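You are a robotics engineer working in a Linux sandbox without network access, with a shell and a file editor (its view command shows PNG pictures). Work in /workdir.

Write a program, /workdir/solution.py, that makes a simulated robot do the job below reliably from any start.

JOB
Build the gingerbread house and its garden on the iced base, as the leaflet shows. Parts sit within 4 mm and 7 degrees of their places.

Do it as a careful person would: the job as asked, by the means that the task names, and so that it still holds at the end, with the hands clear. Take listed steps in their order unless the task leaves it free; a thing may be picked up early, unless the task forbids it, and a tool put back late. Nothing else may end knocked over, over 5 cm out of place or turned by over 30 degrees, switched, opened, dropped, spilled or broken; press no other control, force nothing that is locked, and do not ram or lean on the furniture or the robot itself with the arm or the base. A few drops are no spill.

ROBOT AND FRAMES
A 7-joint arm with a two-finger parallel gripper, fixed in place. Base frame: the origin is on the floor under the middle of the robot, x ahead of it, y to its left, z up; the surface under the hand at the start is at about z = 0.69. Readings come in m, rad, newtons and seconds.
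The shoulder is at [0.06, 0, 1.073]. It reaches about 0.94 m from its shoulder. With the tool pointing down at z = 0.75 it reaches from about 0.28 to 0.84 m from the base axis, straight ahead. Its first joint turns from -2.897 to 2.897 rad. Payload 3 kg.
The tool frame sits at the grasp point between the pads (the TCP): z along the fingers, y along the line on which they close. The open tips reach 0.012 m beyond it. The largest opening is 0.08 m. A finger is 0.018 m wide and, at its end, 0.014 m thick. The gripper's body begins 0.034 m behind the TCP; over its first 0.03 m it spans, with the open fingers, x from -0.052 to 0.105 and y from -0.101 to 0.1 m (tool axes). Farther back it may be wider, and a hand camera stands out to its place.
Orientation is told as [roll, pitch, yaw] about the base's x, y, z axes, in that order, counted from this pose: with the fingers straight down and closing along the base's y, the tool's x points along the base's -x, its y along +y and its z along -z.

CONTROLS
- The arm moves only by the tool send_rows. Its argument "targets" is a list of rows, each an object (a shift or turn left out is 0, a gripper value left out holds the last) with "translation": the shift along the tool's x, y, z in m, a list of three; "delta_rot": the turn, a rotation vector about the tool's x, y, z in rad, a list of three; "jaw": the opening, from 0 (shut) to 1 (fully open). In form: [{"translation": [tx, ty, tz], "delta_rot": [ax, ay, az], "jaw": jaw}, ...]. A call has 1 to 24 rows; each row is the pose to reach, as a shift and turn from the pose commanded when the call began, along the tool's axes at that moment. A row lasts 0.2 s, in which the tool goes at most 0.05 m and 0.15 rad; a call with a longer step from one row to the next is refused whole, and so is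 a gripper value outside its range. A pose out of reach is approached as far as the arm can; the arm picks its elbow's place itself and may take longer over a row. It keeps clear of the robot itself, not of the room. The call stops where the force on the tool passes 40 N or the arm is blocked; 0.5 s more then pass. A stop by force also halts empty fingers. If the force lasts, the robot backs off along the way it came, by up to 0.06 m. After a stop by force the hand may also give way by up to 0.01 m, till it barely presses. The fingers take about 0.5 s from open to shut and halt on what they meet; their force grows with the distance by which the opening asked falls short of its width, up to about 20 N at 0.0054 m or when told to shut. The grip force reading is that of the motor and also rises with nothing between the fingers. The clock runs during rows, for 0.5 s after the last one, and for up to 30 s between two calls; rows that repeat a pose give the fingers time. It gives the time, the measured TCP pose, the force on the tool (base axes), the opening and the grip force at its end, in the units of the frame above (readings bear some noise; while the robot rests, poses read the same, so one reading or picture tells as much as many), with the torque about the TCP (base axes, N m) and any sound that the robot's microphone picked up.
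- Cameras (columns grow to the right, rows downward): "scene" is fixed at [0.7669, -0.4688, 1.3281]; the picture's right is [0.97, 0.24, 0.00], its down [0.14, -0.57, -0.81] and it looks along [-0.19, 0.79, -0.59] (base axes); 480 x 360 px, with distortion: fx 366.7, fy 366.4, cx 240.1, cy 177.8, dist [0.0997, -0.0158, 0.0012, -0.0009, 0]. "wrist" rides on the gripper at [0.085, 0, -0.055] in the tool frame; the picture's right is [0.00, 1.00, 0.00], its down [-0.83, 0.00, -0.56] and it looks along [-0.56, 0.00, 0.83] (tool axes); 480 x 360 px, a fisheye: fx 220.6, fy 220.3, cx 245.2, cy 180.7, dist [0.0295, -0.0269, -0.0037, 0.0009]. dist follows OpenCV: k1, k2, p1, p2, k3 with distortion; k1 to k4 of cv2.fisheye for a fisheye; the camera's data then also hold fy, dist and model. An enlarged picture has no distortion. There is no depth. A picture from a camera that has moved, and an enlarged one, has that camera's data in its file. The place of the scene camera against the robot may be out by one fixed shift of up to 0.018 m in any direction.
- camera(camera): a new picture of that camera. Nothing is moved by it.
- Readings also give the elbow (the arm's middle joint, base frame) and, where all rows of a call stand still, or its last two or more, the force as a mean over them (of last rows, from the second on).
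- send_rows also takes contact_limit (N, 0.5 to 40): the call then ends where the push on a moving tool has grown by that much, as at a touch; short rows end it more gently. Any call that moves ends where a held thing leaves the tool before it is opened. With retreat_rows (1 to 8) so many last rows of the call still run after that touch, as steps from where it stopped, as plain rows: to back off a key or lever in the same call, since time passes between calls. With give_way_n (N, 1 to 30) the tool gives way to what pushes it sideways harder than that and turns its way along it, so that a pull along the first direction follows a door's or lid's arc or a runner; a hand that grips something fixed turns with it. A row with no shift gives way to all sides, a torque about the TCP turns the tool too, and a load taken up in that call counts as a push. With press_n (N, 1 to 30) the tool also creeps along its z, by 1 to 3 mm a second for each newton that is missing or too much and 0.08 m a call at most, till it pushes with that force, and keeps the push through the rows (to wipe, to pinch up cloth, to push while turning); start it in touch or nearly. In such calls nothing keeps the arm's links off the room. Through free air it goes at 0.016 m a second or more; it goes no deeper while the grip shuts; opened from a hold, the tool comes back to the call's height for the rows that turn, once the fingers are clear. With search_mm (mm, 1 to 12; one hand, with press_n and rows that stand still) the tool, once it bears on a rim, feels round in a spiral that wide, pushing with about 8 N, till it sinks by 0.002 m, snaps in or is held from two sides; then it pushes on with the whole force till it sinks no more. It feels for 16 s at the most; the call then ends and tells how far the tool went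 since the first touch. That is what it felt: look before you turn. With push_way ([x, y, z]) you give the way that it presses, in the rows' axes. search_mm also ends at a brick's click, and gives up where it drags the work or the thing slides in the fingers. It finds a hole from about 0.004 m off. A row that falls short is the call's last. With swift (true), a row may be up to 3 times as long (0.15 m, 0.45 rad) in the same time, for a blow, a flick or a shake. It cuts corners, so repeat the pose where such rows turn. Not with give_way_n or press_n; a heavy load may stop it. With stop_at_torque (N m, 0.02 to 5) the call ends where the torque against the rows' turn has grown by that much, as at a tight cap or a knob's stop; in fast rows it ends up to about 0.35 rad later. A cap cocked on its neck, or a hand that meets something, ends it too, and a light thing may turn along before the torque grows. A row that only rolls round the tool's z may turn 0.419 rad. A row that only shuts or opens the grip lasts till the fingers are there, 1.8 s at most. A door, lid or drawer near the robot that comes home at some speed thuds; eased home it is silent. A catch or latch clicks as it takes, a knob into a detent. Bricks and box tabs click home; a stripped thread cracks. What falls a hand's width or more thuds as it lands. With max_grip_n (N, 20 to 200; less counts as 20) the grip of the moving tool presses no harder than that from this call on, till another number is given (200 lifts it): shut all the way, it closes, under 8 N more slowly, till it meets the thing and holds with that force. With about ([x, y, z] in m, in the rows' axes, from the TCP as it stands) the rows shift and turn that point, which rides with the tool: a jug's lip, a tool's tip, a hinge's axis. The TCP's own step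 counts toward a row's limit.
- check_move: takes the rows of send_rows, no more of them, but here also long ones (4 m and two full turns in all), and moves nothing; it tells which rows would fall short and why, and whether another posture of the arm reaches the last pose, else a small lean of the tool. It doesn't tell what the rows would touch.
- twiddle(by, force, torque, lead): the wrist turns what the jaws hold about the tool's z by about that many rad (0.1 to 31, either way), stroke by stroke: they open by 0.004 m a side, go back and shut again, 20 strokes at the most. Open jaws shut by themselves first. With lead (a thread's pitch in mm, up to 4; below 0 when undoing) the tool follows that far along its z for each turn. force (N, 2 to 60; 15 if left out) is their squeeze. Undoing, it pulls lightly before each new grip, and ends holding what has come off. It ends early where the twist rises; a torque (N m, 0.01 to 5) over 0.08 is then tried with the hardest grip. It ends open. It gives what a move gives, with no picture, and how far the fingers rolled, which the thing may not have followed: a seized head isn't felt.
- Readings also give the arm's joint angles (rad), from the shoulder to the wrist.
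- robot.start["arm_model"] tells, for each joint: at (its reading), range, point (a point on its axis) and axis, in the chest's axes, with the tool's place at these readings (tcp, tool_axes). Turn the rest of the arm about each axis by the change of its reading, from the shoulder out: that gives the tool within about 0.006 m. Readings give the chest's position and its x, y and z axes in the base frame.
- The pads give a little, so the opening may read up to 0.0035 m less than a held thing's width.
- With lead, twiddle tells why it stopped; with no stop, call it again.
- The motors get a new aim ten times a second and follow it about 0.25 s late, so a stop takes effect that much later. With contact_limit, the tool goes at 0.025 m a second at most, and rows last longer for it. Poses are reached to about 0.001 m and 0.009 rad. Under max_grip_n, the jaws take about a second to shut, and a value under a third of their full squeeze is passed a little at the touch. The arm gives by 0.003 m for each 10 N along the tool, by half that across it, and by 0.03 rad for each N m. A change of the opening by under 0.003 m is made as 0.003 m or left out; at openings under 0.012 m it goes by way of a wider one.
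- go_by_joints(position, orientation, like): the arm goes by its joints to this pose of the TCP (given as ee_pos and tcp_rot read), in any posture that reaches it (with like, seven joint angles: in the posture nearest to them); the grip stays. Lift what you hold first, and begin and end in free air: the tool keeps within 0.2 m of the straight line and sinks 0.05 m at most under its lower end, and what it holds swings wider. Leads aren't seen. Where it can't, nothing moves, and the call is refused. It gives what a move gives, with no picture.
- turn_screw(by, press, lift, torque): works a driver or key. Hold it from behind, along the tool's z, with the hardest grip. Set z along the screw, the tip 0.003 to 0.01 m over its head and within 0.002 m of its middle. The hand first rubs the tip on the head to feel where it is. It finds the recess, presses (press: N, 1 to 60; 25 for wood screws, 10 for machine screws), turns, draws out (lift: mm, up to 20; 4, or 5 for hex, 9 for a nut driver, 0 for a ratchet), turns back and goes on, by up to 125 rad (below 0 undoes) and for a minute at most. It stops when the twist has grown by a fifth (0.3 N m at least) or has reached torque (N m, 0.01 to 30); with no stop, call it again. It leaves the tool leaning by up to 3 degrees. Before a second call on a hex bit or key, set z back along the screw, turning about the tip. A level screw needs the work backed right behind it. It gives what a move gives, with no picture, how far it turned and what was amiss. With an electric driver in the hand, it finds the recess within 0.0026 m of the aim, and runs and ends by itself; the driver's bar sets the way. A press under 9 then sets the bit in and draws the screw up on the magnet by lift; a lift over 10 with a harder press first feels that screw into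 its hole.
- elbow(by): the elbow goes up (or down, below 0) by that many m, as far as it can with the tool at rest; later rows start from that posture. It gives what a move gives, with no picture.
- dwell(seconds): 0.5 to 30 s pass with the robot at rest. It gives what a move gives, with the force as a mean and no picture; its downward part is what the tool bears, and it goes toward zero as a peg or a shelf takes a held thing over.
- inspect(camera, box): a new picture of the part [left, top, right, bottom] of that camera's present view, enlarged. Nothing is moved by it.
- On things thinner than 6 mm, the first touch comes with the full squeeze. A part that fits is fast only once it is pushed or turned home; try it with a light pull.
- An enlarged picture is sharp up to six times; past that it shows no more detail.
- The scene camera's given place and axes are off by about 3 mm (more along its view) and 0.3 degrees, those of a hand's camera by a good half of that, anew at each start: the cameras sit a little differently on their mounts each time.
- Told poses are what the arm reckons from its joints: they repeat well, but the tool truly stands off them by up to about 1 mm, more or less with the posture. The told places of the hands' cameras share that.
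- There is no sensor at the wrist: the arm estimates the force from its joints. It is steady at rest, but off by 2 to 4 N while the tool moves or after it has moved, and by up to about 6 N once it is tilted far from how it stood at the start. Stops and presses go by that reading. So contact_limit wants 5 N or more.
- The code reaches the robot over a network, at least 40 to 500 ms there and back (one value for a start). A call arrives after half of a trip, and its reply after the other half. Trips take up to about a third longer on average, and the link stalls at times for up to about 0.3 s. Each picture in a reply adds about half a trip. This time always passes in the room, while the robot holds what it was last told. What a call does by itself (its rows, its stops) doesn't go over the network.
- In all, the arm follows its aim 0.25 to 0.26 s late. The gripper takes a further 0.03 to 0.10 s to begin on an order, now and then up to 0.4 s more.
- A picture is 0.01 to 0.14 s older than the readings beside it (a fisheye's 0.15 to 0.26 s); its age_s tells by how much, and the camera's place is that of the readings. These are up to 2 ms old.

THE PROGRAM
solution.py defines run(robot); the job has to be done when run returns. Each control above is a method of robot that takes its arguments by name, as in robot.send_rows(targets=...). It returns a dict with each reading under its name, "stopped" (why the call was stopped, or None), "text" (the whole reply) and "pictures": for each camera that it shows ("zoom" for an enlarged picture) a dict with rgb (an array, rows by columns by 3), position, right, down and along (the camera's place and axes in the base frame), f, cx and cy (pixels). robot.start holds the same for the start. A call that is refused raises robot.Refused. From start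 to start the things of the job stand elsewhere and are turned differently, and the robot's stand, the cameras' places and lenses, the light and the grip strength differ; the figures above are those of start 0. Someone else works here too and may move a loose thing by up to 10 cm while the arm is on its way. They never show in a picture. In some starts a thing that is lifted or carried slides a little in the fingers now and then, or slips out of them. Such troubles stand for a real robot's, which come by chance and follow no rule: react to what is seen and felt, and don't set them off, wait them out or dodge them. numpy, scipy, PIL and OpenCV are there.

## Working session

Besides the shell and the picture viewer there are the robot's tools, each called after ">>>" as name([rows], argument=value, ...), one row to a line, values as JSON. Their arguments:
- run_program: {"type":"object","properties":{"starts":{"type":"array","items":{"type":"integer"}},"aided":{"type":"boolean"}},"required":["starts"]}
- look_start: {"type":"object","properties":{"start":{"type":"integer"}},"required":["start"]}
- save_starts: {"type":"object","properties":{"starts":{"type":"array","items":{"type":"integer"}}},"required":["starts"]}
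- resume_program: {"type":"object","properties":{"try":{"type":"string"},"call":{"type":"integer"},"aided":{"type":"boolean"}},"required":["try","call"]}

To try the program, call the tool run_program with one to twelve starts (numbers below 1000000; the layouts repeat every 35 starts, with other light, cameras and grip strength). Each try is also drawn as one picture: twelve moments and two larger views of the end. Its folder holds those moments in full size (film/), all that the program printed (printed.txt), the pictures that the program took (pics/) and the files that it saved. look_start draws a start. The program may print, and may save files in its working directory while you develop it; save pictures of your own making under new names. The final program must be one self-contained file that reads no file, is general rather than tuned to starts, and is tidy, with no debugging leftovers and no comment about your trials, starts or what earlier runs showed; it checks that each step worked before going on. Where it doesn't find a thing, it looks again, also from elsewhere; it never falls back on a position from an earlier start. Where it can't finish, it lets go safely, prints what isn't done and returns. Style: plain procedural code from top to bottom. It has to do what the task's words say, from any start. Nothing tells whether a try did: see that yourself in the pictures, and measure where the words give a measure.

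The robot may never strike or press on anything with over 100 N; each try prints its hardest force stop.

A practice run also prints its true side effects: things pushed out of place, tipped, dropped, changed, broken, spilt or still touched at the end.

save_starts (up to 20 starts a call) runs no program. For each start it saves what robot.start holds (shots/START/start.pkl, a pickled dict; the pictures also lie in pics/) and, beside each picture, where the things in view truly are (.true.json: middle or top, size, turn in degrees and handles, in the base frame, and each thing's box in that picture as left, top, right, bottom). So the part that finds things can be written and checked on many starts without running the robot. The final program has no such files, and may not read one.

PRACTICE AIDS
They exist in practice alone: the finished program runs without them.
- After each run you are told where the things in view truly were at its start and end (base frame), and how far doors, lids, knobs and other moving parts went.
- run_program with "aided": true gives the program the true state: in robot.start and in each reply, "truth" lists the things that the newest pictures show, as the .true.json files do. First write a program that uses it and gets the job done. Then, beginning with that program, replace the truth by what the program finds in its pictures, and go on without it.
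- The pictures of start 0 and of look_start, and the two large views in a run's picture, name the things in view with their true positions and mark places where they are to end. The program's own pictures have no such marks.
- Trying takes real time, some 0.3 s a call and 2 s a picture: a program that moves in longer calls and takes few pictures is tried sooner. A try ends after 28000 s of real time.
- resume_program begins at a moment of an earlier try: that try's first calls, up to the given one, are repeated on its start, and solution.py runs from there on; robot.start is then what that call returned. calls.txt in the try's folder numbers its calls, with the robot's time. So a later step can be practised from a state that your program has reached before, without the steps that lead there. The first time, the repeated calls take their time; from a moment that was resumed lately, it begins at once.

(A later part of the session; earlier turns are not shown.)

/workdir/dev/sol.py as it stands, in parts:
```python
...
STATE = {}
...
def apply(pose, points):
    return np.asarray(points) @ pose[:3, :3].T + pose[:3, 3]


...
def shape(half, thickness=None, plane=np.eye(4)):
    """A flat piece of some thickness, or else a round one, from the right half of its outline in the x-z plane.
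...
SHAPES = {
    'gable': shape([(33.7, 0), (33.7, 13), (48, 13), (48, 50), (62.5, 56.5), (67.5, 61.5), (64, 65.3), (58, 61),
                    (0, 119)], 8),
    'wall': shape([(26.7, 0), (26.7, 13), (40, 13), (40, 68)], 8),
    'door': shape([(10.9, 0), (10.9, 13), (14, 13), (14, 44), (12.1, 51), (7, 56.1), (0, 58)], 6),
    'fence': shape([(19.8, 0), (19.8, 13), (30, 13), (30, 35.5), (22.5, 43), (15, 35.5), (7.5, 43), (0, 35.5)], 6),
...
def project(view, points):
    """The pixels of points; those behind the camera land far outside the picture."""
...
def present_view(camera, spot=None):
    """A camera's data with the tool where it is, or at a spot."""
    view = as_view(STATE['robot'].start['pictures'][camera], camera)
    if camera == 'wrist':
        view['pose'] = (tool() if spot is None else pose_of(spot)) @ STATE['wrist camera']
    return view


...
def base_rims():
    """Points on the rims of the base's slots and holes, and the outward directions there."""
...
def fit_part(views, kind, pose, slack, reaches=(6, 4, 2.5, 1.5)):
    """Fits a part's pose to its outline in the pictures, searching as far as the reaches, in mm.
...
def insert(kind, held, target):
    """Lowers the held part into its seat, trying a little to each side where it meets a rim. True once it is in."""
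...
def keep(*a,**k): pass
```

```bash
cd /workdir && cat > dev/kp.py <<'E'
import pickle,sys,glob,json,numpy as np,cv2
sys.path.insert(0,'/workdir/dev')
from sol import *
from PIL import Image
def load(run):
    out=[]
    with open(f'/workdir/runs/{run}/keep.pkl','rb') as f:
        while True:
            try: out.append(pickle.load(f))
            except EOFError: break
    return out
def pic(run,k):
    fs=sorted(glob.glob(f'/workdir/runs/{run}/pics/{k["call"]:03d}_*.png'))
    return fs[0] if fs else None
def view_of(run,k):
    v=dict(k['view']); v['rgb']=np.array(Image.open(pic(run,k)).convert('RGB'))
    STATE.update(house=k['house'],mount=k['mount'],white=k['white'],parts=k['parts']); STATE['wrist camera']=k['cam']
    return v
def draw(v,kind,pose,col=(0,255,255),img=None):
    img=v['rgb'].copy() if img is None else img
    for f in SHAPES[kind]['faces']:
        px=project(v,apply(pose,f)).clip(-3000,3000)
        cv2.polylines(img,[(px*16).astype(np.int32)],True,col,1,cv2.LINE_AA,4)
    return img
def sheet(imgs,cols,out,size=None):
    h=size or max(i.shape[0] for i in imgs)
    imgs=[cv2.resize(i,(int(i.shape[1]*h/i.shape[0]),h),interpolation=cv2.INTER_AREA) for i in imgs]
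    w=max(i.shape[1] for i in imgs)
    rows=(len(imgs)+cols-1)//cols
    S=np.zeros((rows*h,cols*w,3),np.uint8)
    for n,i in enumerate(imgs): S[n//cols*h:n//cols*h+h,n%cols*w:n%cols*w+i.shape[1]]=i
    Image.fromarray(S).save(out)
def label(img,t):
    img=np.ascontiguousarray(img); cv2.putText(img,t,(4,20),0,.6,(0,0,0),3); cv2.putText(img,t,(4,20),0,.6,(255,255,0),1); return img
E
python3 - <<'E'
import sys; sys.path.insert(0,'dev')
from kp import *
run='012_start0'
K=load(run)
for i,k in enumerate(K[:45]): print(i,k['label'],k.get('kind'),k['call'],end=' | ')
ims=[]
for k in K:
    if k.get('kind')=='wall' and k['label'] in('pregrasp','lifted','hover','hover scene','after','after scene'):
        v=view_of(run,k)
        pose=v['tool']@k['held'] if 'held' in k else k.get('pose',k.get('target'))
        ims.append(label(draw(v,k['kind'],pose),k['label']+' %d'%k['call']))
sheet(ims[:8],4,'/tmp/a.png',400)
E
```

```text
0 survey None 20 | 1 survey None 25 | 2 survey None 28 | 3 survey None 31 | 4 survey None 34 | 5 survey None 37 | 6 survey None 40 | 7 survey None 43 | 8 survey None 46 | 9 survey None 49 | 10 survey None 52 | 11 survey None 55 | 12 look gable 60 | 13 pregrasp gable 63 | 14 lifted gable 68 | 15 hover gable 71 | 16 hover base gable 72 | 17 hover scene gable 73 | 18 after gable 78 | 19 after scene gable 79 | 20 look gable 84 | 21 pregrasp gable 87 | 22 lifted gable 91 | 23 hover gable 94 | 24 hover base gable 95 | 25 hover scene gable 96 | 26 after gable 102 | 27 after scene gable 103 | 28 look wall 108 | 29 pregrasp wall 111 | 30 lifted wall 118 | 31 hover wall 125 | 32 hover base wall 126 | 33 hover scene wall 127 | 34 after wall 201 | 35 after scene wall 202 | 36 look wall 207 | 37 pregrasp wall 210 | 38 lifted wall 218 | 39 look door 224 | 40 pregrasp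 door 227 | 41 lifted door 235 | 42 hover door 238 | 43 hover base door 239 | 44 hover scene door 240 | Traceback (most recent call last):
    fp.seek(0)
    ^^^^^^^
AttributeError: 'NoneType' object has no attribute 'seek'

During handling of the above exception, another exception occurred:

Traceback (most recent call last):
  File "<stdin>", line 9, in <module>
  File "/workdir/dev/kp.py", line 16, in view_of
    v=dict(k['view']); v['rgb']=np.array(Image.open(pic(run,k)).convert('RGB'))
                                         ~~~~~~~~~~^^^^^^^^^^^^
AttributeError: 'NoneType' object has no attribute 'read'
```

View /tmp/a.png

```text
The path /tmp/a.png does not exist. Please provide a valid path.
```

```bash
cd /workdir && ls runs/012_start0/pics | head -70 | tr '\n' ' '; ls runs/012_start0/pics | wc -l; sed -n 55,80p runs/012_start0/calls.txt | cut -c1-150
```

```text
000_scene.json 000_scene.png 000_wrist.json 000_wrist.png 005_wrist.json 005_wrist.png 006_zoom.json 006_zoom.png 010_zoom.json 010_zoom.png 013_zoom.json 013_zoom.png 017_zoom.json 017_zoom.png 020_zoom.json 020_zoom.png 024_wrist.json 024_wrist.png 025_scene.json 025_scene.png 026_zoom.json 026_zoom.png 029_wrist.json 029_wrist.png 033_wrist.json 033_wrist.png 037_wrist.json 037_wrist.png 040_wrist.json 040_wrist.png 044_wrist.json 044_wrist.png 047_wrist.json 047_wrist.png 051_wrist.json 051_wrist.png 055_wrist.json 055_wrist.png 058_wrist.json 058_wrist.png 062_wrist.json 062_wrist.png 065_wrist.json 065_wrist.png 071_zoom.json 071_zoom.png 075_zoom.json 075_zoom.png 081_zoom.json 081_zoom.png 085_zoom.json 085_zoom.png 086_zoom.json 086_zoom.png 087_zoom.json 087_zoom.png 093_zoom.json 093_zoom.png 094_zoom.json 094_zoom.png 100_zoom.json 100_zoom.png 1024_zoom.json 1024_zoom.png 1025_zoom.json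 1025_zoom.png 1030_zoom.json 1030_zoom.png 1033_zoom.json 1033_zoom.png 278
55 64.0 s camera
56 77.8 s elbow
57 78.0 s check_move
58 78.3 s check_move
59 81.2 s send_rows
60 81.4 s inspect
61 81.9 s check_move
62 84.2 s send_rows
63 84.4 s inspect
64 87.0 s send_rows
65 87.9 s send_rows
66 89.4 s send_rows
67 91.2 s send_rows
68 91.3 s inspect
69 94.9 s send_rows
70 96.8 s send_rows
71 97.0 s inspect
72 97.3 s inspect
73 97.7 s inspect
74 98.8 s send_rows
75 102.3 s send_rows
76 103.6 s send_rows
77 105.3 s send_rows
78 105.6 s inspect
79 105.9 s inspect
80 107.0 s elbow
```

```bash
cd /workdir && python3 - <<'E'
s=open('dev/kp.py').read()
a=s.index('def pic(run,k):'); b=s.index('def view_of')
s=s[:a]+'''_M={}
def pic(run,k):
    if run not in _M:
        calls=[int(l.split()[0]) for l in open(f'/workdir/runs/{run}/calls.txt') if l.split()[0].isdigit() and l.split()[3] in('camera','inspect')]
        fs=sorted([f for f in glob.glob(f'/workdir/runs/{run}/pics/*.png') if not f.split('/')[-1].startswith('000_')],key=lambda f:int(f.split('/')[-1].split('_')[0]))
        assert len(calls)==len(fs),(len(calls),len(fs))
        _M[run]=dict(zip(calls,fs))
    return _M[run][k['call']]
'''+s[b:]
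open('dev/kp.py','w').write(s)
E
head -3 runs/012_start0/calls.txt; python3 - <<'E'
import sys; sys.path.insert(0,'dev')
from kp import *
run='012_start0'
K=load(run)
ims=[]
for k in K:
    if k.get('kind')=='wall' and k['label'] in('pregrasp','lifted','hover','hover scene','after','after scene'):
        v=view_of(run,k)
        pose=v['tool']@k['held'] if 'held' in k else k.get('pose',k.get('target'))
        ims.append(label(draw(v,k['kind'],pose),k['label']+' %d'%k['call']))
sheet(ims[:8],4,'/tmp/a.png',400)
E
```

```text
1 3.3 s send_rows
2 3.5 s check_move
3 6.2 s send_rows
```

View /tmp/a.png

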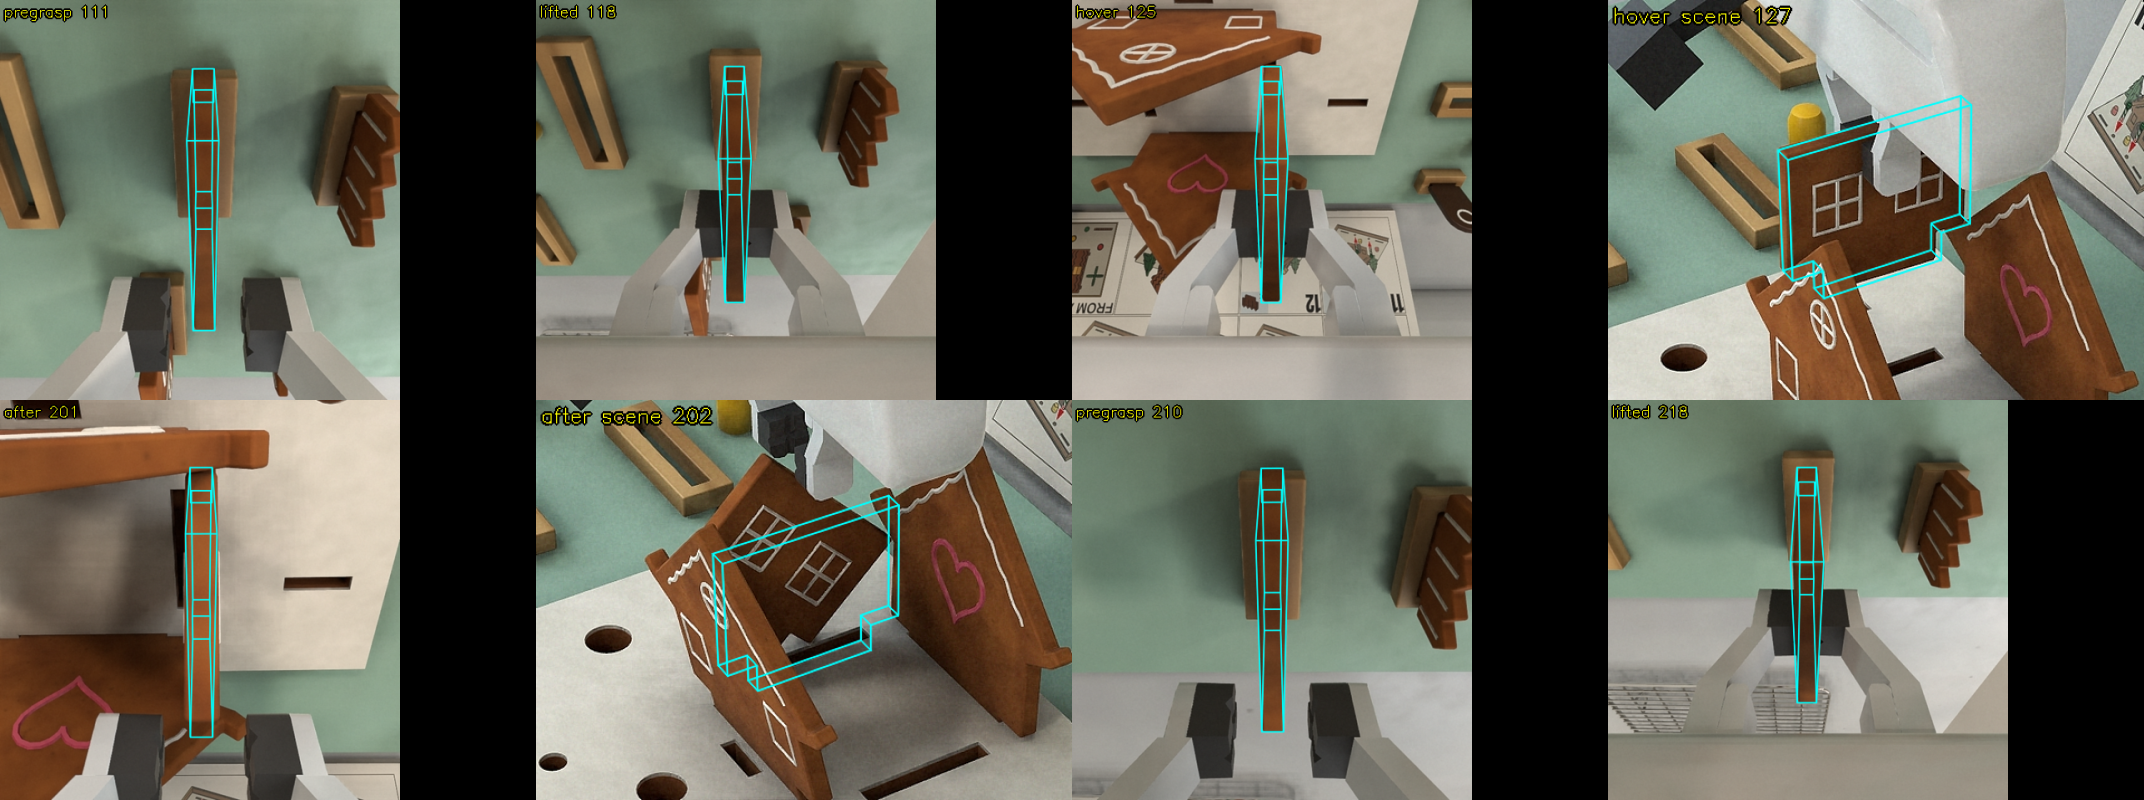

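```bash
cd /workdir && cat >> dev/kp.py <<'E'
def rims(v,house,img,col=(255,0,0)):
    for p in project(v,apply(house,base_rims()[0])):
        cv2.circle(img,(int(p[0]*16),int(p[1]*16)),12,col,-1,cv2.LINE_AA,4)
    return img
E
python3 - <<'E'
import sys; sys.path.insert(0,'dev')
from kp import *
run='012_start0'
K=load(run)
ims=[]
for i in (16,18,24,26,32,34):
    k=K[i]
    v=view_of(run,k)
    im=rims(v,k['house'],v['rgb'].copy())
    for p in k['parts']:
        if p['placed'] and p['kind']=='gable' and i>30: draw(v,p['kind'],p['pose'],img=im)
    ims.append(label(im,k['label']+' %d'%k['call']))
    print(v['rgb'].shape)
sheet(ims,3,'/tmp/a.png',640)
for i in (12,18,26,30,32,34,36):
    print(i,[(t['name'],np.round(t.get('middle',t.get('top')),4).tolist(),t.get('turn')) for t in K[i]['truth'] if 'gable' in t['name']])
E
```

```text
(480, 480, 3)
(480, 480, 3)
(480, 480, 3)
(480, 480, 3)
(480, 480, 3)
(480, 480, 3)Traceback (most recent call last):
  File "<stdin>", line 16, in <module>
    return _wrapfunc(a, 'round', decimals=decimals, out=out)
    return _wrapit(obj, method, *args, **kwds)
    result = getattr(arr, method)(*args, **kwds)
TypeError: unsupported operand type(s) for *: 'NoneType' and 'float'
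```

View /tmp/a.png

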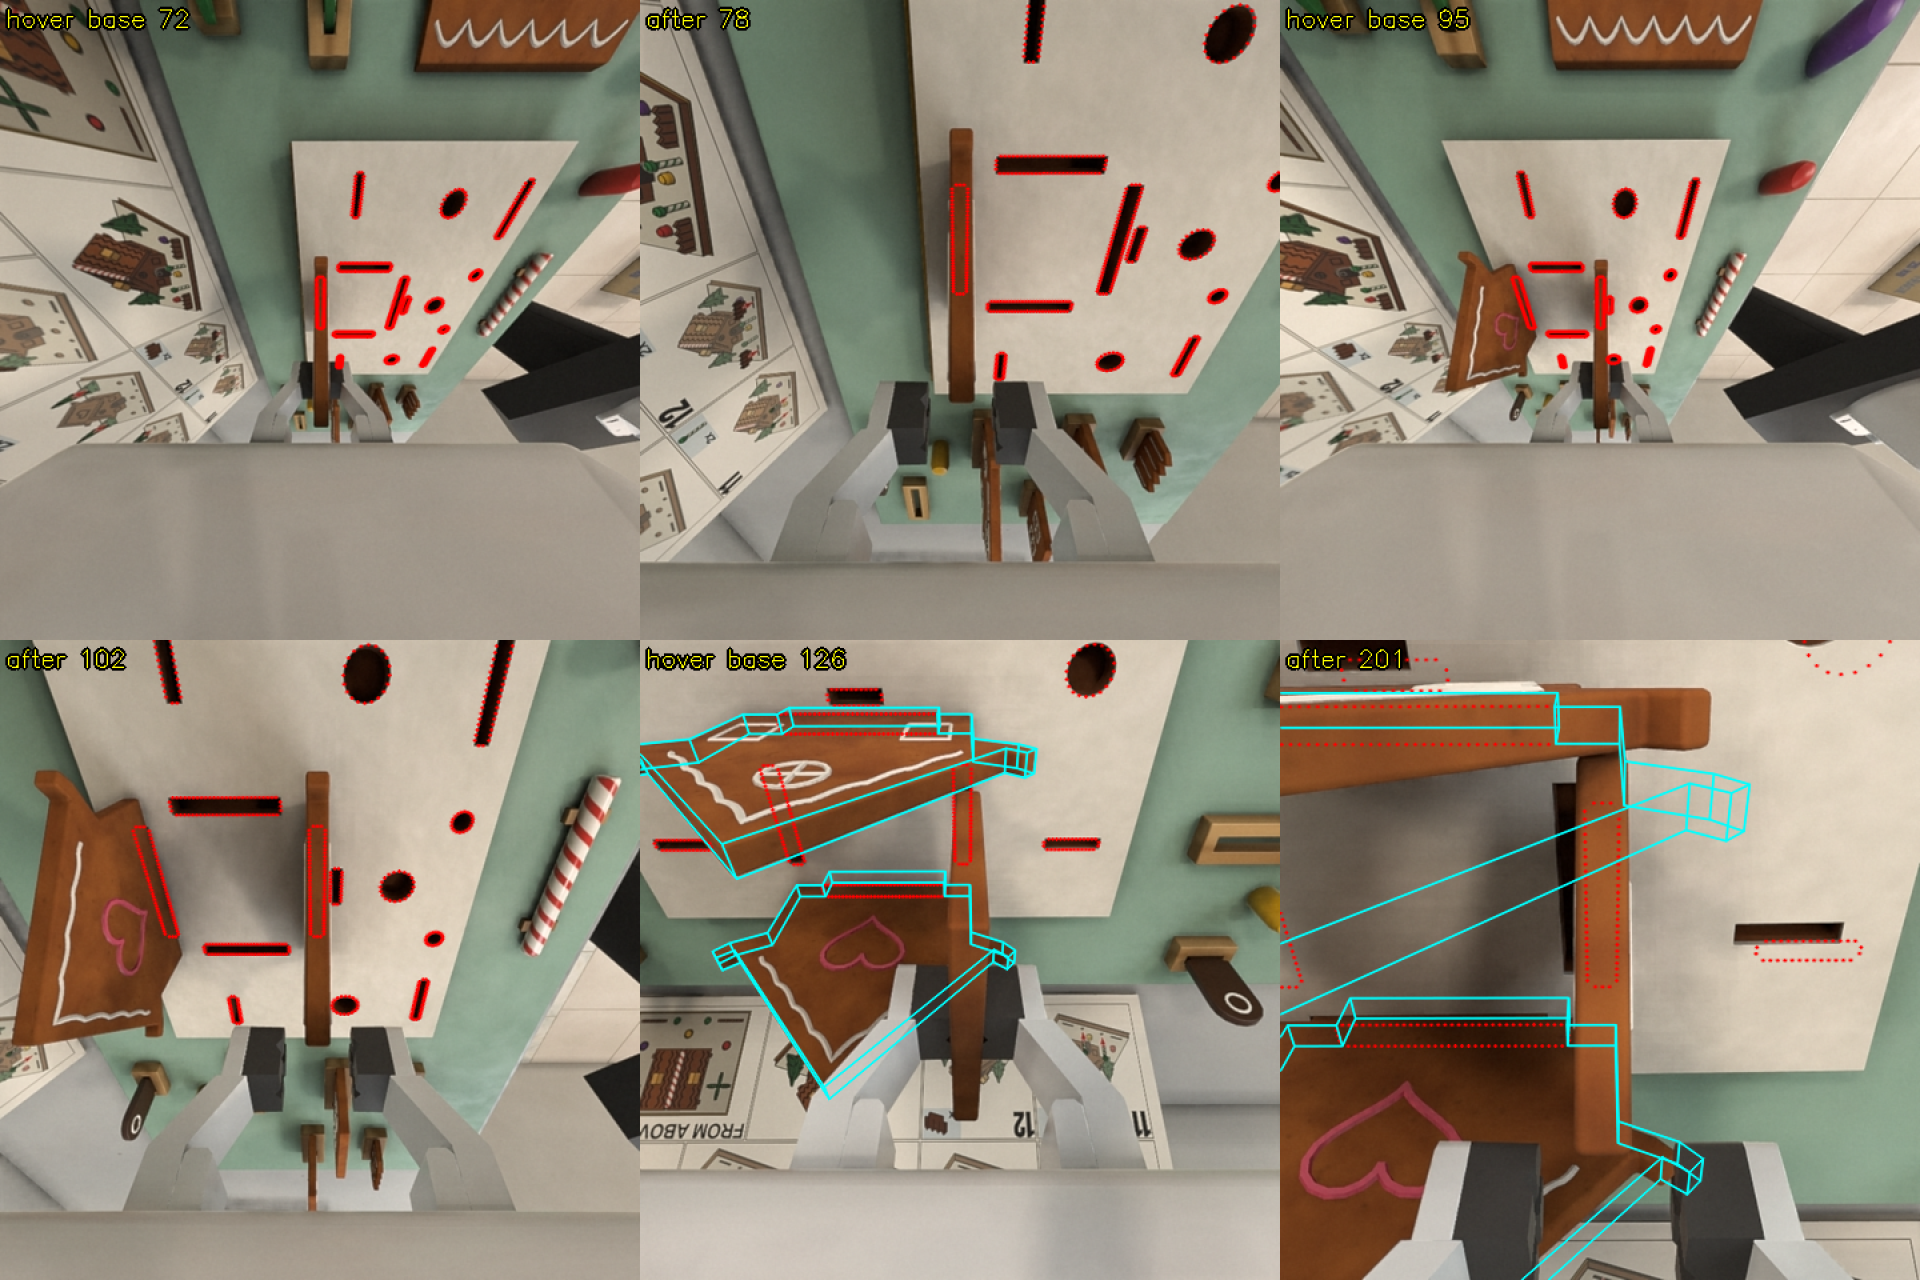

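```bash
cd /workdir && python3 - <<'E'
import sys; sys.path.insert(0,'dev')
from kp import *
run='012_start1'
K=load(run)
ims=[]
print(K[12]['truth'][0])
for k in K:
    if k.get('kind')=='roof panel' and k['label'] in('lifted','hover','hover scene','after','after scene'):
        v=view_of(run,k)
        pose=v['tool']@k['held'] if 'held' in k else k.get('pose',k.get('target'))
        ims.append(label(draw(v,k['kind'],pose),k['label']+' %d'%k['call']))
sheet(ims[:10],5,'/tmp/a.png',330)
E
```

```text
{'name': 'heart gable', 'centre': [0.594, 0.025, 0.762], 'size': [0.136, 0.008, 0.119], 'yaw': -90.0, 'tilt': 0, 'foot_top_z': [0.702, 0.821]}
```

View /tmp/a.png

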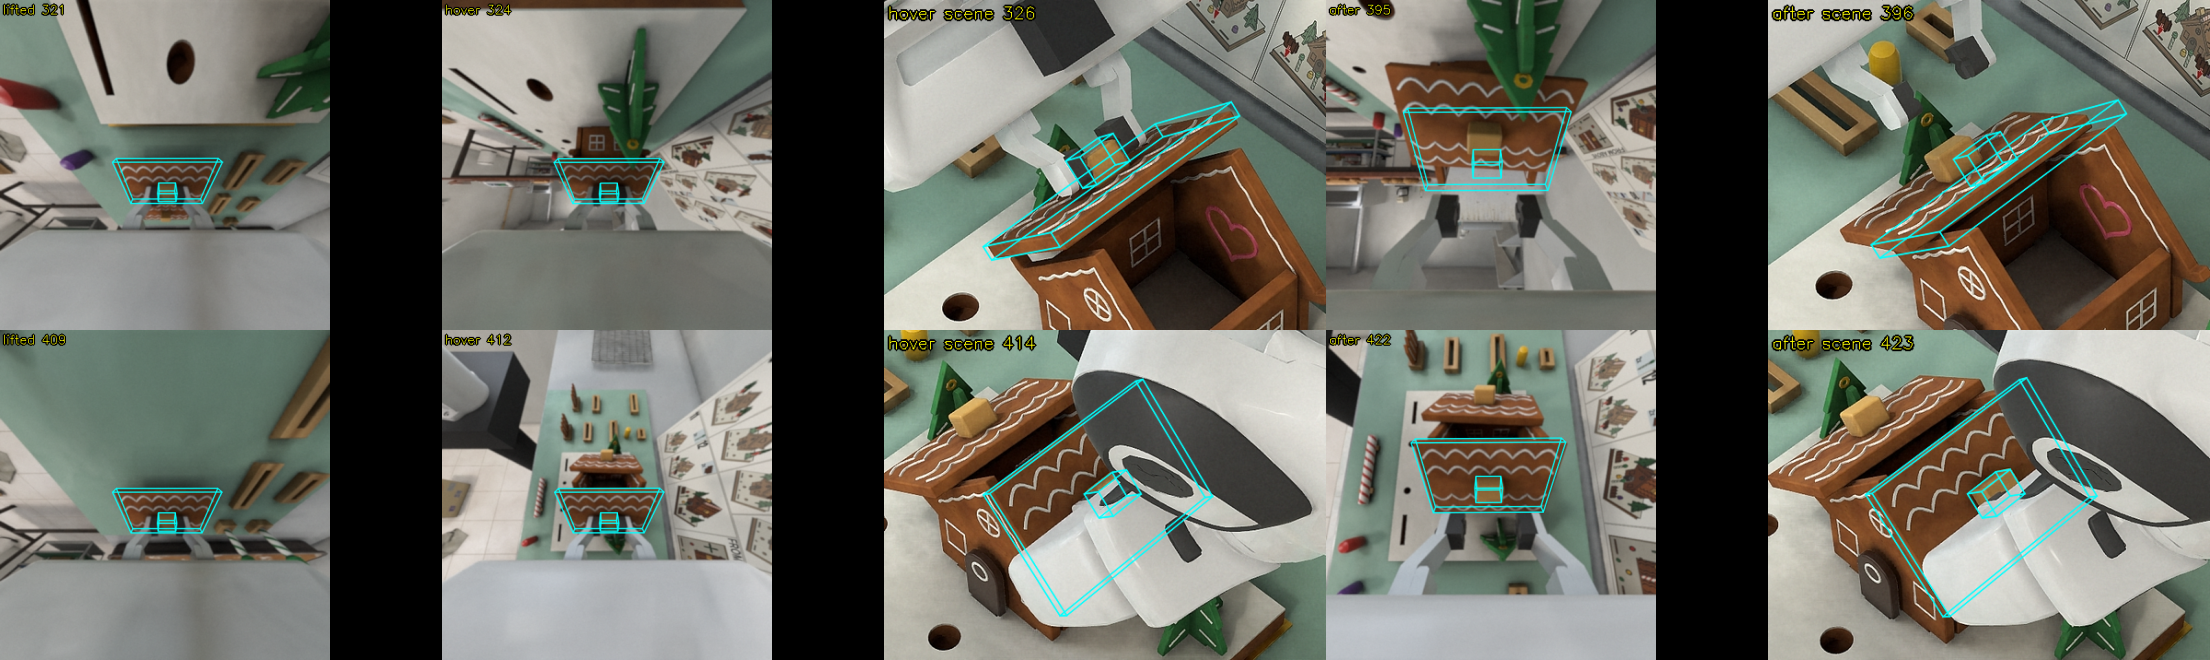

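```bash
cd /workdir && grep -n -E "=====|left the tool|sound|^grip|^carried|^look|pick failed" runs/012_start0/log.txt | sed -n 14,200p | cut -c1-130; cat runs/012_start0/printed.txt | head -30
```

```text
91:look 0.91 [ -1.31  -0.55  -0.    -0.     0.   -10.  ]
95:grip [-0.26 -0.52  0.65  5.   -4.    5.  ] 7.5 20.3 [-0.5, 0.1, -0.4] [0.716, 0.606, 0.335, 2.185, -0.476, 0.414, -0.916]
96:  #219 send_rows: stopped in row 9: the held thing left the tool; the commanded pose is now the measured one {"joints allow a t
97:carried False 0.0 stopped in row 9: the held thing left the tool; the commanded pose is now the measured one [0.461, 0.225, 0.3
110:stopped in row 9: the held thing left the tool; the commanded pose is now the measured one
111:===== door 0 268.9
113:look 0.66 [ 0.38  0.22  0.    0.   -0.   28.  ]
117:grip [ 0.46 -0.3  -0.29 -0.   -0.   -3.  ] 26.8 19.6 [-0.2, 1.1, 0.8] [0.817, 0.885, -0.143, 1.717, -1.705, -0.127, -1.438]
118:carried True 26.8 None [0.419, 0.609, -0.187, 2.499, -0.703, -0.552, -2.923]
162:===== left tree foot 0 382.7
164:look 0.99 [-0.78 -2.49  0.   -0.    0.    6.  ]
168:grip [-0.17  0.35  0.12  3.   -1.    6.  ] 5.7 19.8 [-1.5, -1.1, -0.3] [0.148, 1.126, 0.199, 1.147, -0.229, 0.887, -1.974]
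169:carried True 5.7 None [0.384, 0.585, 0.265, 2.094, -0.304, 0.496, -1.48]
213:===== right tree foot 0 478.7
215:look 1.0 [-0.67 -1.41  0.   -0.    0.    1.  ]
219:grip [-0.25 -0.09 -0.5   4.    7.   -0.  ] 5.6 19.8 [-1.0, 0.2, -0.2] [0.195, 1.223, 0.052, 1.005, -0.55, 0.768, -1.777]
220:carried True 5.6 None [0.408, 0.658, -0.03, 1.934, -0.759, 0.515, -1.312]
264:===== left tree top 0 580.4
265:===== right tree top 0 582.0
266:===== left roof panel 0 583.4
268:look 0.99 [-1.01  0.59  0.    0.   -0.    2.  ]
272:grip [ 0.04 -0.02 -0.13  5.   -3.    6.  ] 21.2 19.9 [-0.5, -0.4, 0.2] [-0.155, 0.799, 0.265, 1.908, -0.403, 0.483, -1.96]
273:carried True 21.1 None [0.553, 0.525, 0.241, 2.065, -1.18, 1.007, -0.686]
277:===== right roof panel 0 611.0
279:look 0.99 [-1.01  1.02  0.   -0.   -0.    1.  ]
283:grip [-0.24 -0.1   0.17  2.   -4.    1.  ] 21.1 19.8 [-0.3, -0.8, 0.4] [-0.323, 0.991, 0.365, 1.55, -0.48, 0.693, -2.093]
284:carried True 21.1 None [-0.414, 0.941, 0.757, 1.655, 0.077, 1.175, -2.161]
328:===== ridge stick 0 718.0
329:===== red gumdrop 0 720.0
331:look 0.98 [ 0.33  0.41  0.    0.    0.   57.  ]
335:grip [-0.15 -0.29 -0.28  3.   -4.   -4.  ] 16.5 20.4 [-2.5, 0.0, 1.3] [-0.007, 0.585, 0.274, 2.482, 0.82, -0.176, -0.942]
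336:carried True 16.5 None [1.098, 0.524, -0.297, 2.429, 0.712, 0.042, -0.126]
380:===== yellow gumdrop 0 823.2
382:look 0.99 [ 0.65  0.87  0.   -0.    0.   33.  ]
386:grip [-0.11  0.01  0.1  -3.    3.   -1.  ] 16.5 20.1 [-0.9, -1.9, 3.3] [1.33, 0.874, -0.377, 2.103, 0.147, -0.232, 0.522]
387:carried True 16.299999999999997 None [0.236, 0.606, 0.019, 2.531, -0.527, -0.517, -0.01]
431:===== purple gumdrop 0 926.7
433:look 0.88 [ -0.53   0.83   0.    -0.    -0.   -10.  ]
437:grip [-0.53 -0.58  0.21 -9.   -2.    0.  ] 16.6 20.2 [-0.1, -1.2, 2.3] [-0.908, 0.859, 0.684, 2.318, -0.754, 0.168, -0.876]
438:carried True 16.6 None [-0.654, 0.848, 0.761, 2.21, -0.723, 0.243, -0.714]
482:===== left post 0 1033.4
484:look 0.98 [  0.74   0.7    0.     0.     0.   -44.  ]
488:grip [-0.47 -0.23 -0.02  2.   -6.    0.  ] 14.6 19.7 [-1.3, -1.1, 0.3] [0.183, 1.11, -0.136, 1.309, 0.668, 0.244, -0.674]
489:carried True 14.6 None [0.504, 0.454, 0.154, 2.702, 0.48, -0.569, -0.119]
533:===== right post 0 1141.7
535:look 0.98 [ 1.22 -0.56  0.    0.    0.   54.  ]
539:grip [0.59 0.41 0.15 4.   0.   3.  ] 14.8 19.8 [-0.4, -0.1, 2.1] [-0.056, 1.321, 0.257, 0.937, -0.183, 0.398, -0.215]
540:carried True 14.8 None [-0.337, 0.522, 0.531, 2.649, -0.204, -0.387, -0.497]
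584:===== left fence 0 1247.7
586:look 0.99 [-0.6  -0.62  0.   -0.   -0.    6.  ]
590:grip [ 0.1   0.62 -0.53 -2.   -0.    1.  ] 5.3 19.8 [0.3, -1.2, 0.9] [0.183, 0.613, 0.536, 2.449, -1.114, 0.333, -0.63]
591:carried True 5.3 None [-0.166, 0.515, 0.641, 2.475, -0.906, 0.384, -1.073]
635:===== right fence 0 1350.1
Not done: left wall
Not done: right wall
Not done: door
Not done: left tree foot
Not done: right tree foot
Not done: left tree top
Not done: right tree top
Not done: right roof panel
Not done: ridge stick
Not done: red gumdrop
Not done: yellow gumdrop
Not done: purple gumdrop
Not done: left post
Not done: right post
Not done: left fence
Not done: right fence
```

View /workdir/runs/012_start0/film.png

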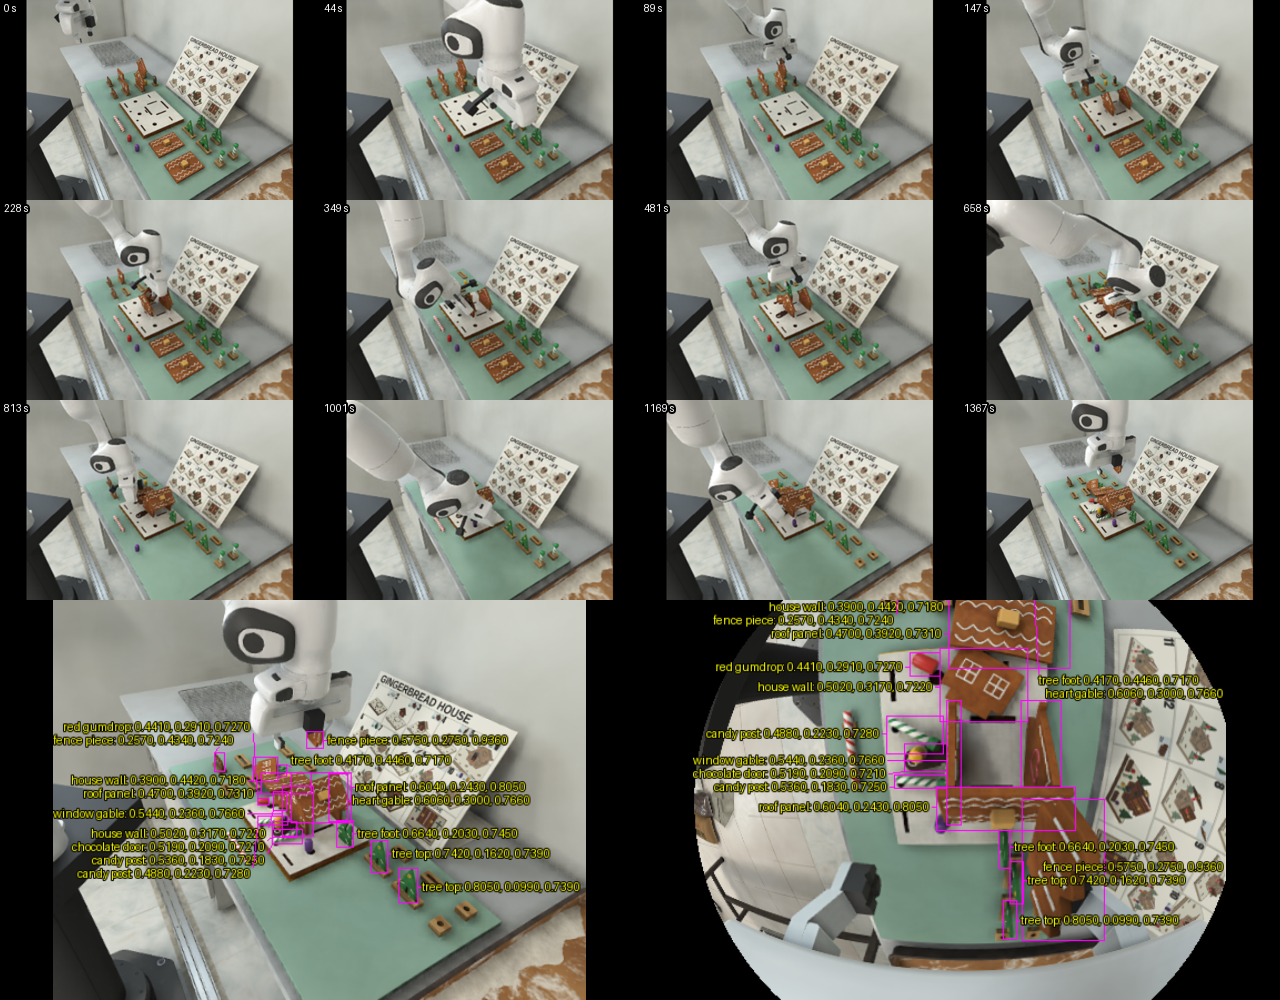

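```bash
cd /workdir && cat >> dev/kp.py <<'E'
NAME={'gable':'gable','wall':'house wall','door':'door','fence':'fence','tree foot':'tree foot','tree top':'tree top','roof panel':'roof','ridge stick':'stick','post':'post','red gumdrop':'red gum','yellow gumdrop':'yellow gum','purple gumdrop':'purple gum'}
def mid(kind):
    b=SHAPES[kind]['skin']; return (b.min(0)+b.max(0))/2
def true_of(k,kind,pose):
    c=apply(pose,mid(kind)); best=None
    for t in k['truth'] or []:
        if NAME[kind] in t['name'] and 'centre' in t:
            d=1000*np.array(t['centre'])-c
            if best is None or norm(d)<norm(best[0]): best=(d,t)
    return best
E
python3 - <<'E'
import sys; sys.path.insert(0,'dev')
from kp import *
for run in ('012_start0','012_start1','012_start8'):
    K=load(run); print(run)
    line=''
    for k in K:
        if k['label'] in('lifted','hover scene'):
            pose=k['view']['tool']@k['held']
            r=true_of(k,k['kind'],pose)
            if k['label']=='lifted': print(line); line='%-14s'%k['kind']
            if r and norm(r[0])<30: line+=' %s tilt %s |'%((k['view']['tool'][:3,:3].T@r[0]).round(1),r[1]['tilt'])
            else: line+=' - |'
    print(line)
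E
```

```text
012_start0

gable          [1.  0.2 0. ] tilt 0 | [0.9 1.  0.4] tilt 0 |
gable          [-0.2  0.2 -0.5] tilt 0 | [-1.1  0.5 -1.1] tilt 0 |
wall           [ 2.3  0.6 -0.6] tilt 0 | [ 2.2  0.  -0.4] tilt 2 |
wall           [ 1.6  0.1 -0.4] tilt 0 |
door           [ 0.1  1.6 -0.4] tilt 0 | [-0.2  0.9 -0.4] tilt 0 |
tree foot      [ 1.4  0.5 -0.9] tilt 0 | [ 1.4  0.  -0.7] tilt 0 |
tree foot      [-0.   0.5 -0.5] tilt 0 | [ 1.5  1.  -1.1] tilt 1 |
roof panel     [ 1.1  1.1 -0.4] tilt 0 | [1.5 0.5 0.4] tilt 45 |
roof panel     [ 0.5  0.4 -0.4] tilt 0 | [2.5 0.8 2.2] tilt 41 |
red gumdrop    [-1.2 -0.1 -0.3] tilt 0 | [-0.8  0.  -0.5] tilt 0 |
yellow gumdrop - | - |
purple gumdrop - | - |
post           [-0.3  0.1 -0.3] tilt 0 | [-1.2 -1.  -0.3] tilt 0 |
post           [ 1.  -0.8  0.6] tilt 0 | [ 0.9 -0.7 -0.2] tilt 0 |
fence          [ 0.9  0.8 -1.2] tilt 1 | [ 0.3  0.4 -0.5] tilt 1 |
012_start1

gable          [ 0.6  0.2 -0.1] tilt 0 | [ 0.   0.1 -0.4] tilt 0 |
gable          [-1.9  0.1 -0.5] tilt 0 | [-1.6 -0.4  0. ] tilt 0 |
wall           [ 0.4 -0.2 -0.6] tilt 0 | [1.4 0.3 0. ] tilt 0 |
wall           [-0.1  0.1  0.3] tilt 0 | [-0.   1.2 -0.1] tilt 0 |
door           [-0.9 -0.8 -0.7] tilt 1 | [-0.1 -0.6 -0.3] tilt 2 |
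tree foot      [ 0.1 -0.2 -0.1] tilt 0 | [-0.7 -0.5 -0.6] tilt 0 |
tree foot      [-0.6 -0.6 -0.2] tilt 0 | [ 0.   0.3 -0.8] tilt 0 |
tree top       [-0.9  0.1  0.4] tilt 0 | [-0.1  0.1 -0.2] tilt 0 |
tree top       [1.1 0.  0.4] tilt 0 | [ 0.6  0.2 -0.2] tilt 0 |
roof panel     [ 1.2 -0.   0.3] tilt 0 | [ 2. -0.  2.] tilt 43 |
roof panel     [1.3 0.5 0.2] tilt 0 | [ 1.   0.  -0.2] tilt 45 |
red gumdrop    [-0.   0.7 -0.3] tilt 0 | [0.6 0.1 0.3] tilt 0 |
yellow gumdrop - | - |
purple gumdrop - | - |
post           [ 0.4  0.7 -0.2] tilt 0 | [ 0.2  0.4 -1.4] tilt 1 |
post           [ 1.   0.2 -0.1] tilt 1 | [ 0.3 -0.2 -0.8] tilt 1 |
fence          [ 0.8 -0.4 -0.7] tilt 0 | [ 0.5 -0.6 -0.8] tilt 0 |
fence          [ 1.2  0.  -0.7] tilt 1 | [ 0.7  0.1 -1.1] tilt 2 |
012_start8

gable          [ 0.5 -0.1  0.1] tilt 0 | [ 0.   0.4 -1. ] tilt 0 |
gable          [-1.1 -0.  -0.9] tilt 0 | [-1.  -0.2 -0.9] tilt 0 |
wall           [ 1.1  0.1 -0.2] tilt 0 | [ 0.1 -0.2 -0.5] tilt 0 |
wall           [ 0.9 -0.1 -0.7] tilt 0 | [ 1.   0.1 -0.5] tilt 0 |
door           [0.5 0.4 0.3] tilt 0 | [ 0.8  0.5 -0.2] tilt 0 |
tree foot      [ 1.4  0.3 -0.5] tilt 0 | [ 1.3  0.5 -0.3] tilt 0 |
tree foot      [ 0.  -0.4 -0.7] tilt 1 | [-0.1 -0.2 -0.6] tilt 0 |
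tree top       [-0.3  0.3 -0.1] tilt 0 | [-0.6 -0.   0. ] tilt 0 |
tree top       [-0.7  0.2 -0.2] tilt 0 | [-0.8 -0.3  0.1] tilt 0 |
roof panel     [0.3 0.1 0.2] tilt 0 | [ 0.3 -0.6 -0.3] tilt 45 |
roof panel     [ 0.3  0.2 -0.9] tilt 0 | [ 0.6  0.1 -0.9] tilt 45 |
ridge stick    - | - |
red gumdrop    [-1.   0.1 -0.1] tilt 0 | [-1.2 -0.1 -0.1] tilt 0 |
yellow gumdrop - | - |
purple gumdrop - | - |
post           [ 0.   0.4 -0.6] tilt 0 | [-0.3 -0.5 -0.4] tilt 0 |
post           [-0.4  0.4 -0.6] tilt 0 | [-0.8  0.1 -0.2] tilt 0 |
fence          [ 0.4 -0.4 -0.7] tilt 0 | [ 0.1  0.5 -0.9] tilt 0 |
fence          [ 0.4 -0.2 -0.9] tilt 0 | [-0.3  0.2 -0.3] tilt 1 |
```

```bash
cd /workdir && cat > dev/t9.py <<'E'
import sys; sys.path.insert(0,'/workdir/dev')
from kp import *
for run in sys.argv[1:]:
    K=load(run); print(run)
    ims=[]
    for i,k in enumerate(K):
        if k['label']=='hover':
            vs=[view_of(run,k)]+[view_of(run,q) for q in K[i+1:i+3] if q['label']=='hover scene']
            T=k['view']['tool']; kind=k['kind']; pose=T@k['held']
            r=true_of(K[i+2],kind,pose)
            slack=(2,2,2,50,50,10) if kind=='door' or SHAPES[kind]['round'] else (2,.2,2,3,50,3)
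            if kind=='door': slack=(.2,2,2,50,3,3)
            line='%-14s'%kind+(' true %-18s'%(T[:3,:3].T@r[0]).round(1) if r and norm(r[0])<30 else ' '*24)
            for use in (vs[:1],vs):
                p,share=fit_part(use,kind,pose,slack,(5,3,2,1.5,1))
                d=T[:3,:3].T@(apply(p,mid(kind))-apply(pose,mid(kind)))
                a=np.degrees(Rotation.from_matrix((inv(T)@p@inv(pose)@T)[:3,:3]).as_rotvec()[1])
                line+=' | %-18s %5.1f s%.2f'%(d.round(1),a,share)
            print(line)
            for v in vs: ims.append(draw(v,kind,p))
    sheet(ims,8,'/tmp/%s.png'%run,220)
E
python3 dev/t9.py 012_start1 012_start0
```

```text
012_start1
gable          true [ 0.   0.1 -0.4]   | [-6.   0.2 27.1]     0.5 s0.99 | [-0.4 -0.9  3.1]     2.7 s0.82
gable          true [-1.6 -0.4  0. ]   | [-5.6  0.3  0.9]    -4.5 s0.98 | [-2.3 -0.4  0.6]     0.7 s0.93
wall           true [1.4 0.3 0. ]      | [-4.6  0.   2.6]    -0.7 s0.37 | [-0.1 -0.1  0.4]     1.0 s0.31
wall           true [-0.   1.2 -0.1]   | [-5.7  0.9  1.6]     1.0 s0.40 | [-0.9  0.7  4.1]     2.3 s0.34
door           true [-0.1 -0.6 -0.3]   | [0. 0. 0.]           0.0 s0.00 | [0. 0. 0.]           0.0 s0.00
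tree foot      true [-0.7 -0.5 -0.6]   | [-28.2   0.7   9.9]   0.0 s0.90 | [ 0.8  0.8 -4.4]    -1.2 s0.74
tree foot      true [ 0.   0.3 -0.8]   | [-17.2   0.9   7.1]   2.4 s0.93 | [-0.5  0.6 -2. ]     1.8 s0.75
tree top       true [-0.1  0.1 -0.2]   | [-4.4  1.   5.3]    15.1 s0.57 | [-1.5  0.2  0.2]     0.4 s0.56
tree top       true [ 0.6  0.2 -0.2]   | [-28.9   1.2  15.1]   1.3 s0.93 | [-2.7  1.   2.1]     3.3 s0.68
roof panel     true [ 2. -0.  2.]      | [-2.4 -0.   6.5]     5.9 s0.63 | [-1.6  1.3  2.8]    -0.3 s0.47
roof panel     true [ 1.   0.  -0.2]   | [-1.2  0.1  3.9]     1.0 s0.74 | [-0.9  0.   3.9]     1.3 s0.50
red gumdrop    true [0.6 0.1 0.3]      | [ 2.4  0.  -1.6]   -25.1 s0.94 | [ 2.6  0.  -1.7]   -25.5 s0.90
yellow gumdrop                         | [-4.8  0.3  3.4]   -15.4 s0.91 | [-4.8  0.3  3.4]   -15.3 s0.85
purple gumdrop                         | [-1.8  0.4  0.8]   -10.4 s0.96 | [-1.4  0.4  0.5]   -10.8 s0.87
post           true [ 0.2  0.4 -1.4]   | [-8.   1.2  3.3]    14.3 s0.97 | [-8.2  0.8  3.4]    14.8 s0.43
post           true [ 0.3 -0.2 -0.8]   | [-15.5   0.7   6.2]  23.2 s0.95 | [1.7 0.2 1.7]       -0.1 s0.57
fence          true [ 0.5 -0.6 -0.8]   | [-5.7 -0.   1.7]     0.6 s0.89 | [ 0.5 -0.6  0.6]    -4.7 s0.75
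fence          true [ 0.7  0.1 -1.1]   | [-11.    0.9   3.9]   0.7 s0.45 | [ 1.5  0.2 -1.1]    -0.3 s0.30
012_start0
gable          true [0.9 1.  0.4]      | [-1.8  0.1  1.5]    -0.9 s0.99 | [-0.7 -0.9  1.6]     0.8 s0.96
gable          true [-1.1  0.5 -1.1]   | [-4.3 -0.  10.5]     0.6 s0.98 | [-2.  -1.1  1.4]     0.8 s0.96
wall           true [ 2.2  0.  -0.4]   | [-5.7  0.7  3.2]    -0.1 s0.78 | [ 0.4  1.2 -0.4]     1.2 s0.75
door           true [-0.2  0.9 -0.4]   | [0. 0. 0.]           0.0 s0.00 | [0. 0. 0.]           0.0 s0.00
tree foot      true [ 1.4  0.  -0.7]   | [-2.4  0.3  0.5]     0.5 s0.96 | [ 0.2  0.1 -1.3]    -0.9 s0.82
tree foot      true [ 1.5  1.  -1.1]   | [-5.9  0.4  3.8]     7.0 s0.98 | [ 1.5 -0.1 -1.8]    -1.1 s0.99
roof panel     true [1.5 0.5 0.4]      | [-2.1  0.5  3.1]     0.7 s0.79 | [-0.6  0.5 -0.3]    -0.9 s0.77
roof panel     true [2.5 0.8 2.2]      | [-0.   0.3  5.9]     5.8 s0.73 | [1.7 0.3 5.6]        6.1 s0.66
red gumdrop    true [-0.8  0.  -0.5]   | [ 1.6  0.3 -1.4]   -17.8 s0.97 | [ 1.1  0.3 -1. ]   -17.2 s0.83
yellow gumdrop                         | [-2.4 -0.1  3.2]    -7.2 s0.84 | [-2.4 -0.1  3.2]    -6.9 s0.77
purple gumdrop                         | [ 1.8  0.4 -1.5]   -24.4 s0.91 | [-2.5  0.4  1. ]     6.9 s0.80
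post           true [-1.2 -1.  -0.3]   | [-9.7  0.1  4.9]    18.1 s0.97 | [-9.6  0.1  4.8]    17.9 s0.38
post           true [ 0.9 -0.7 -0.2]   | [-8.3  1.4  4.9]    16.0 s0.89 | [-9.   0.3  5.5]    17.7 s0.86
fence          true [ 0.3  0.4 -0.5]   | [ 0.1  0.6 -1.8]     3.2 s0.84 | [ 0.9 -0.3 -2.5]     4.5 s0.86
```

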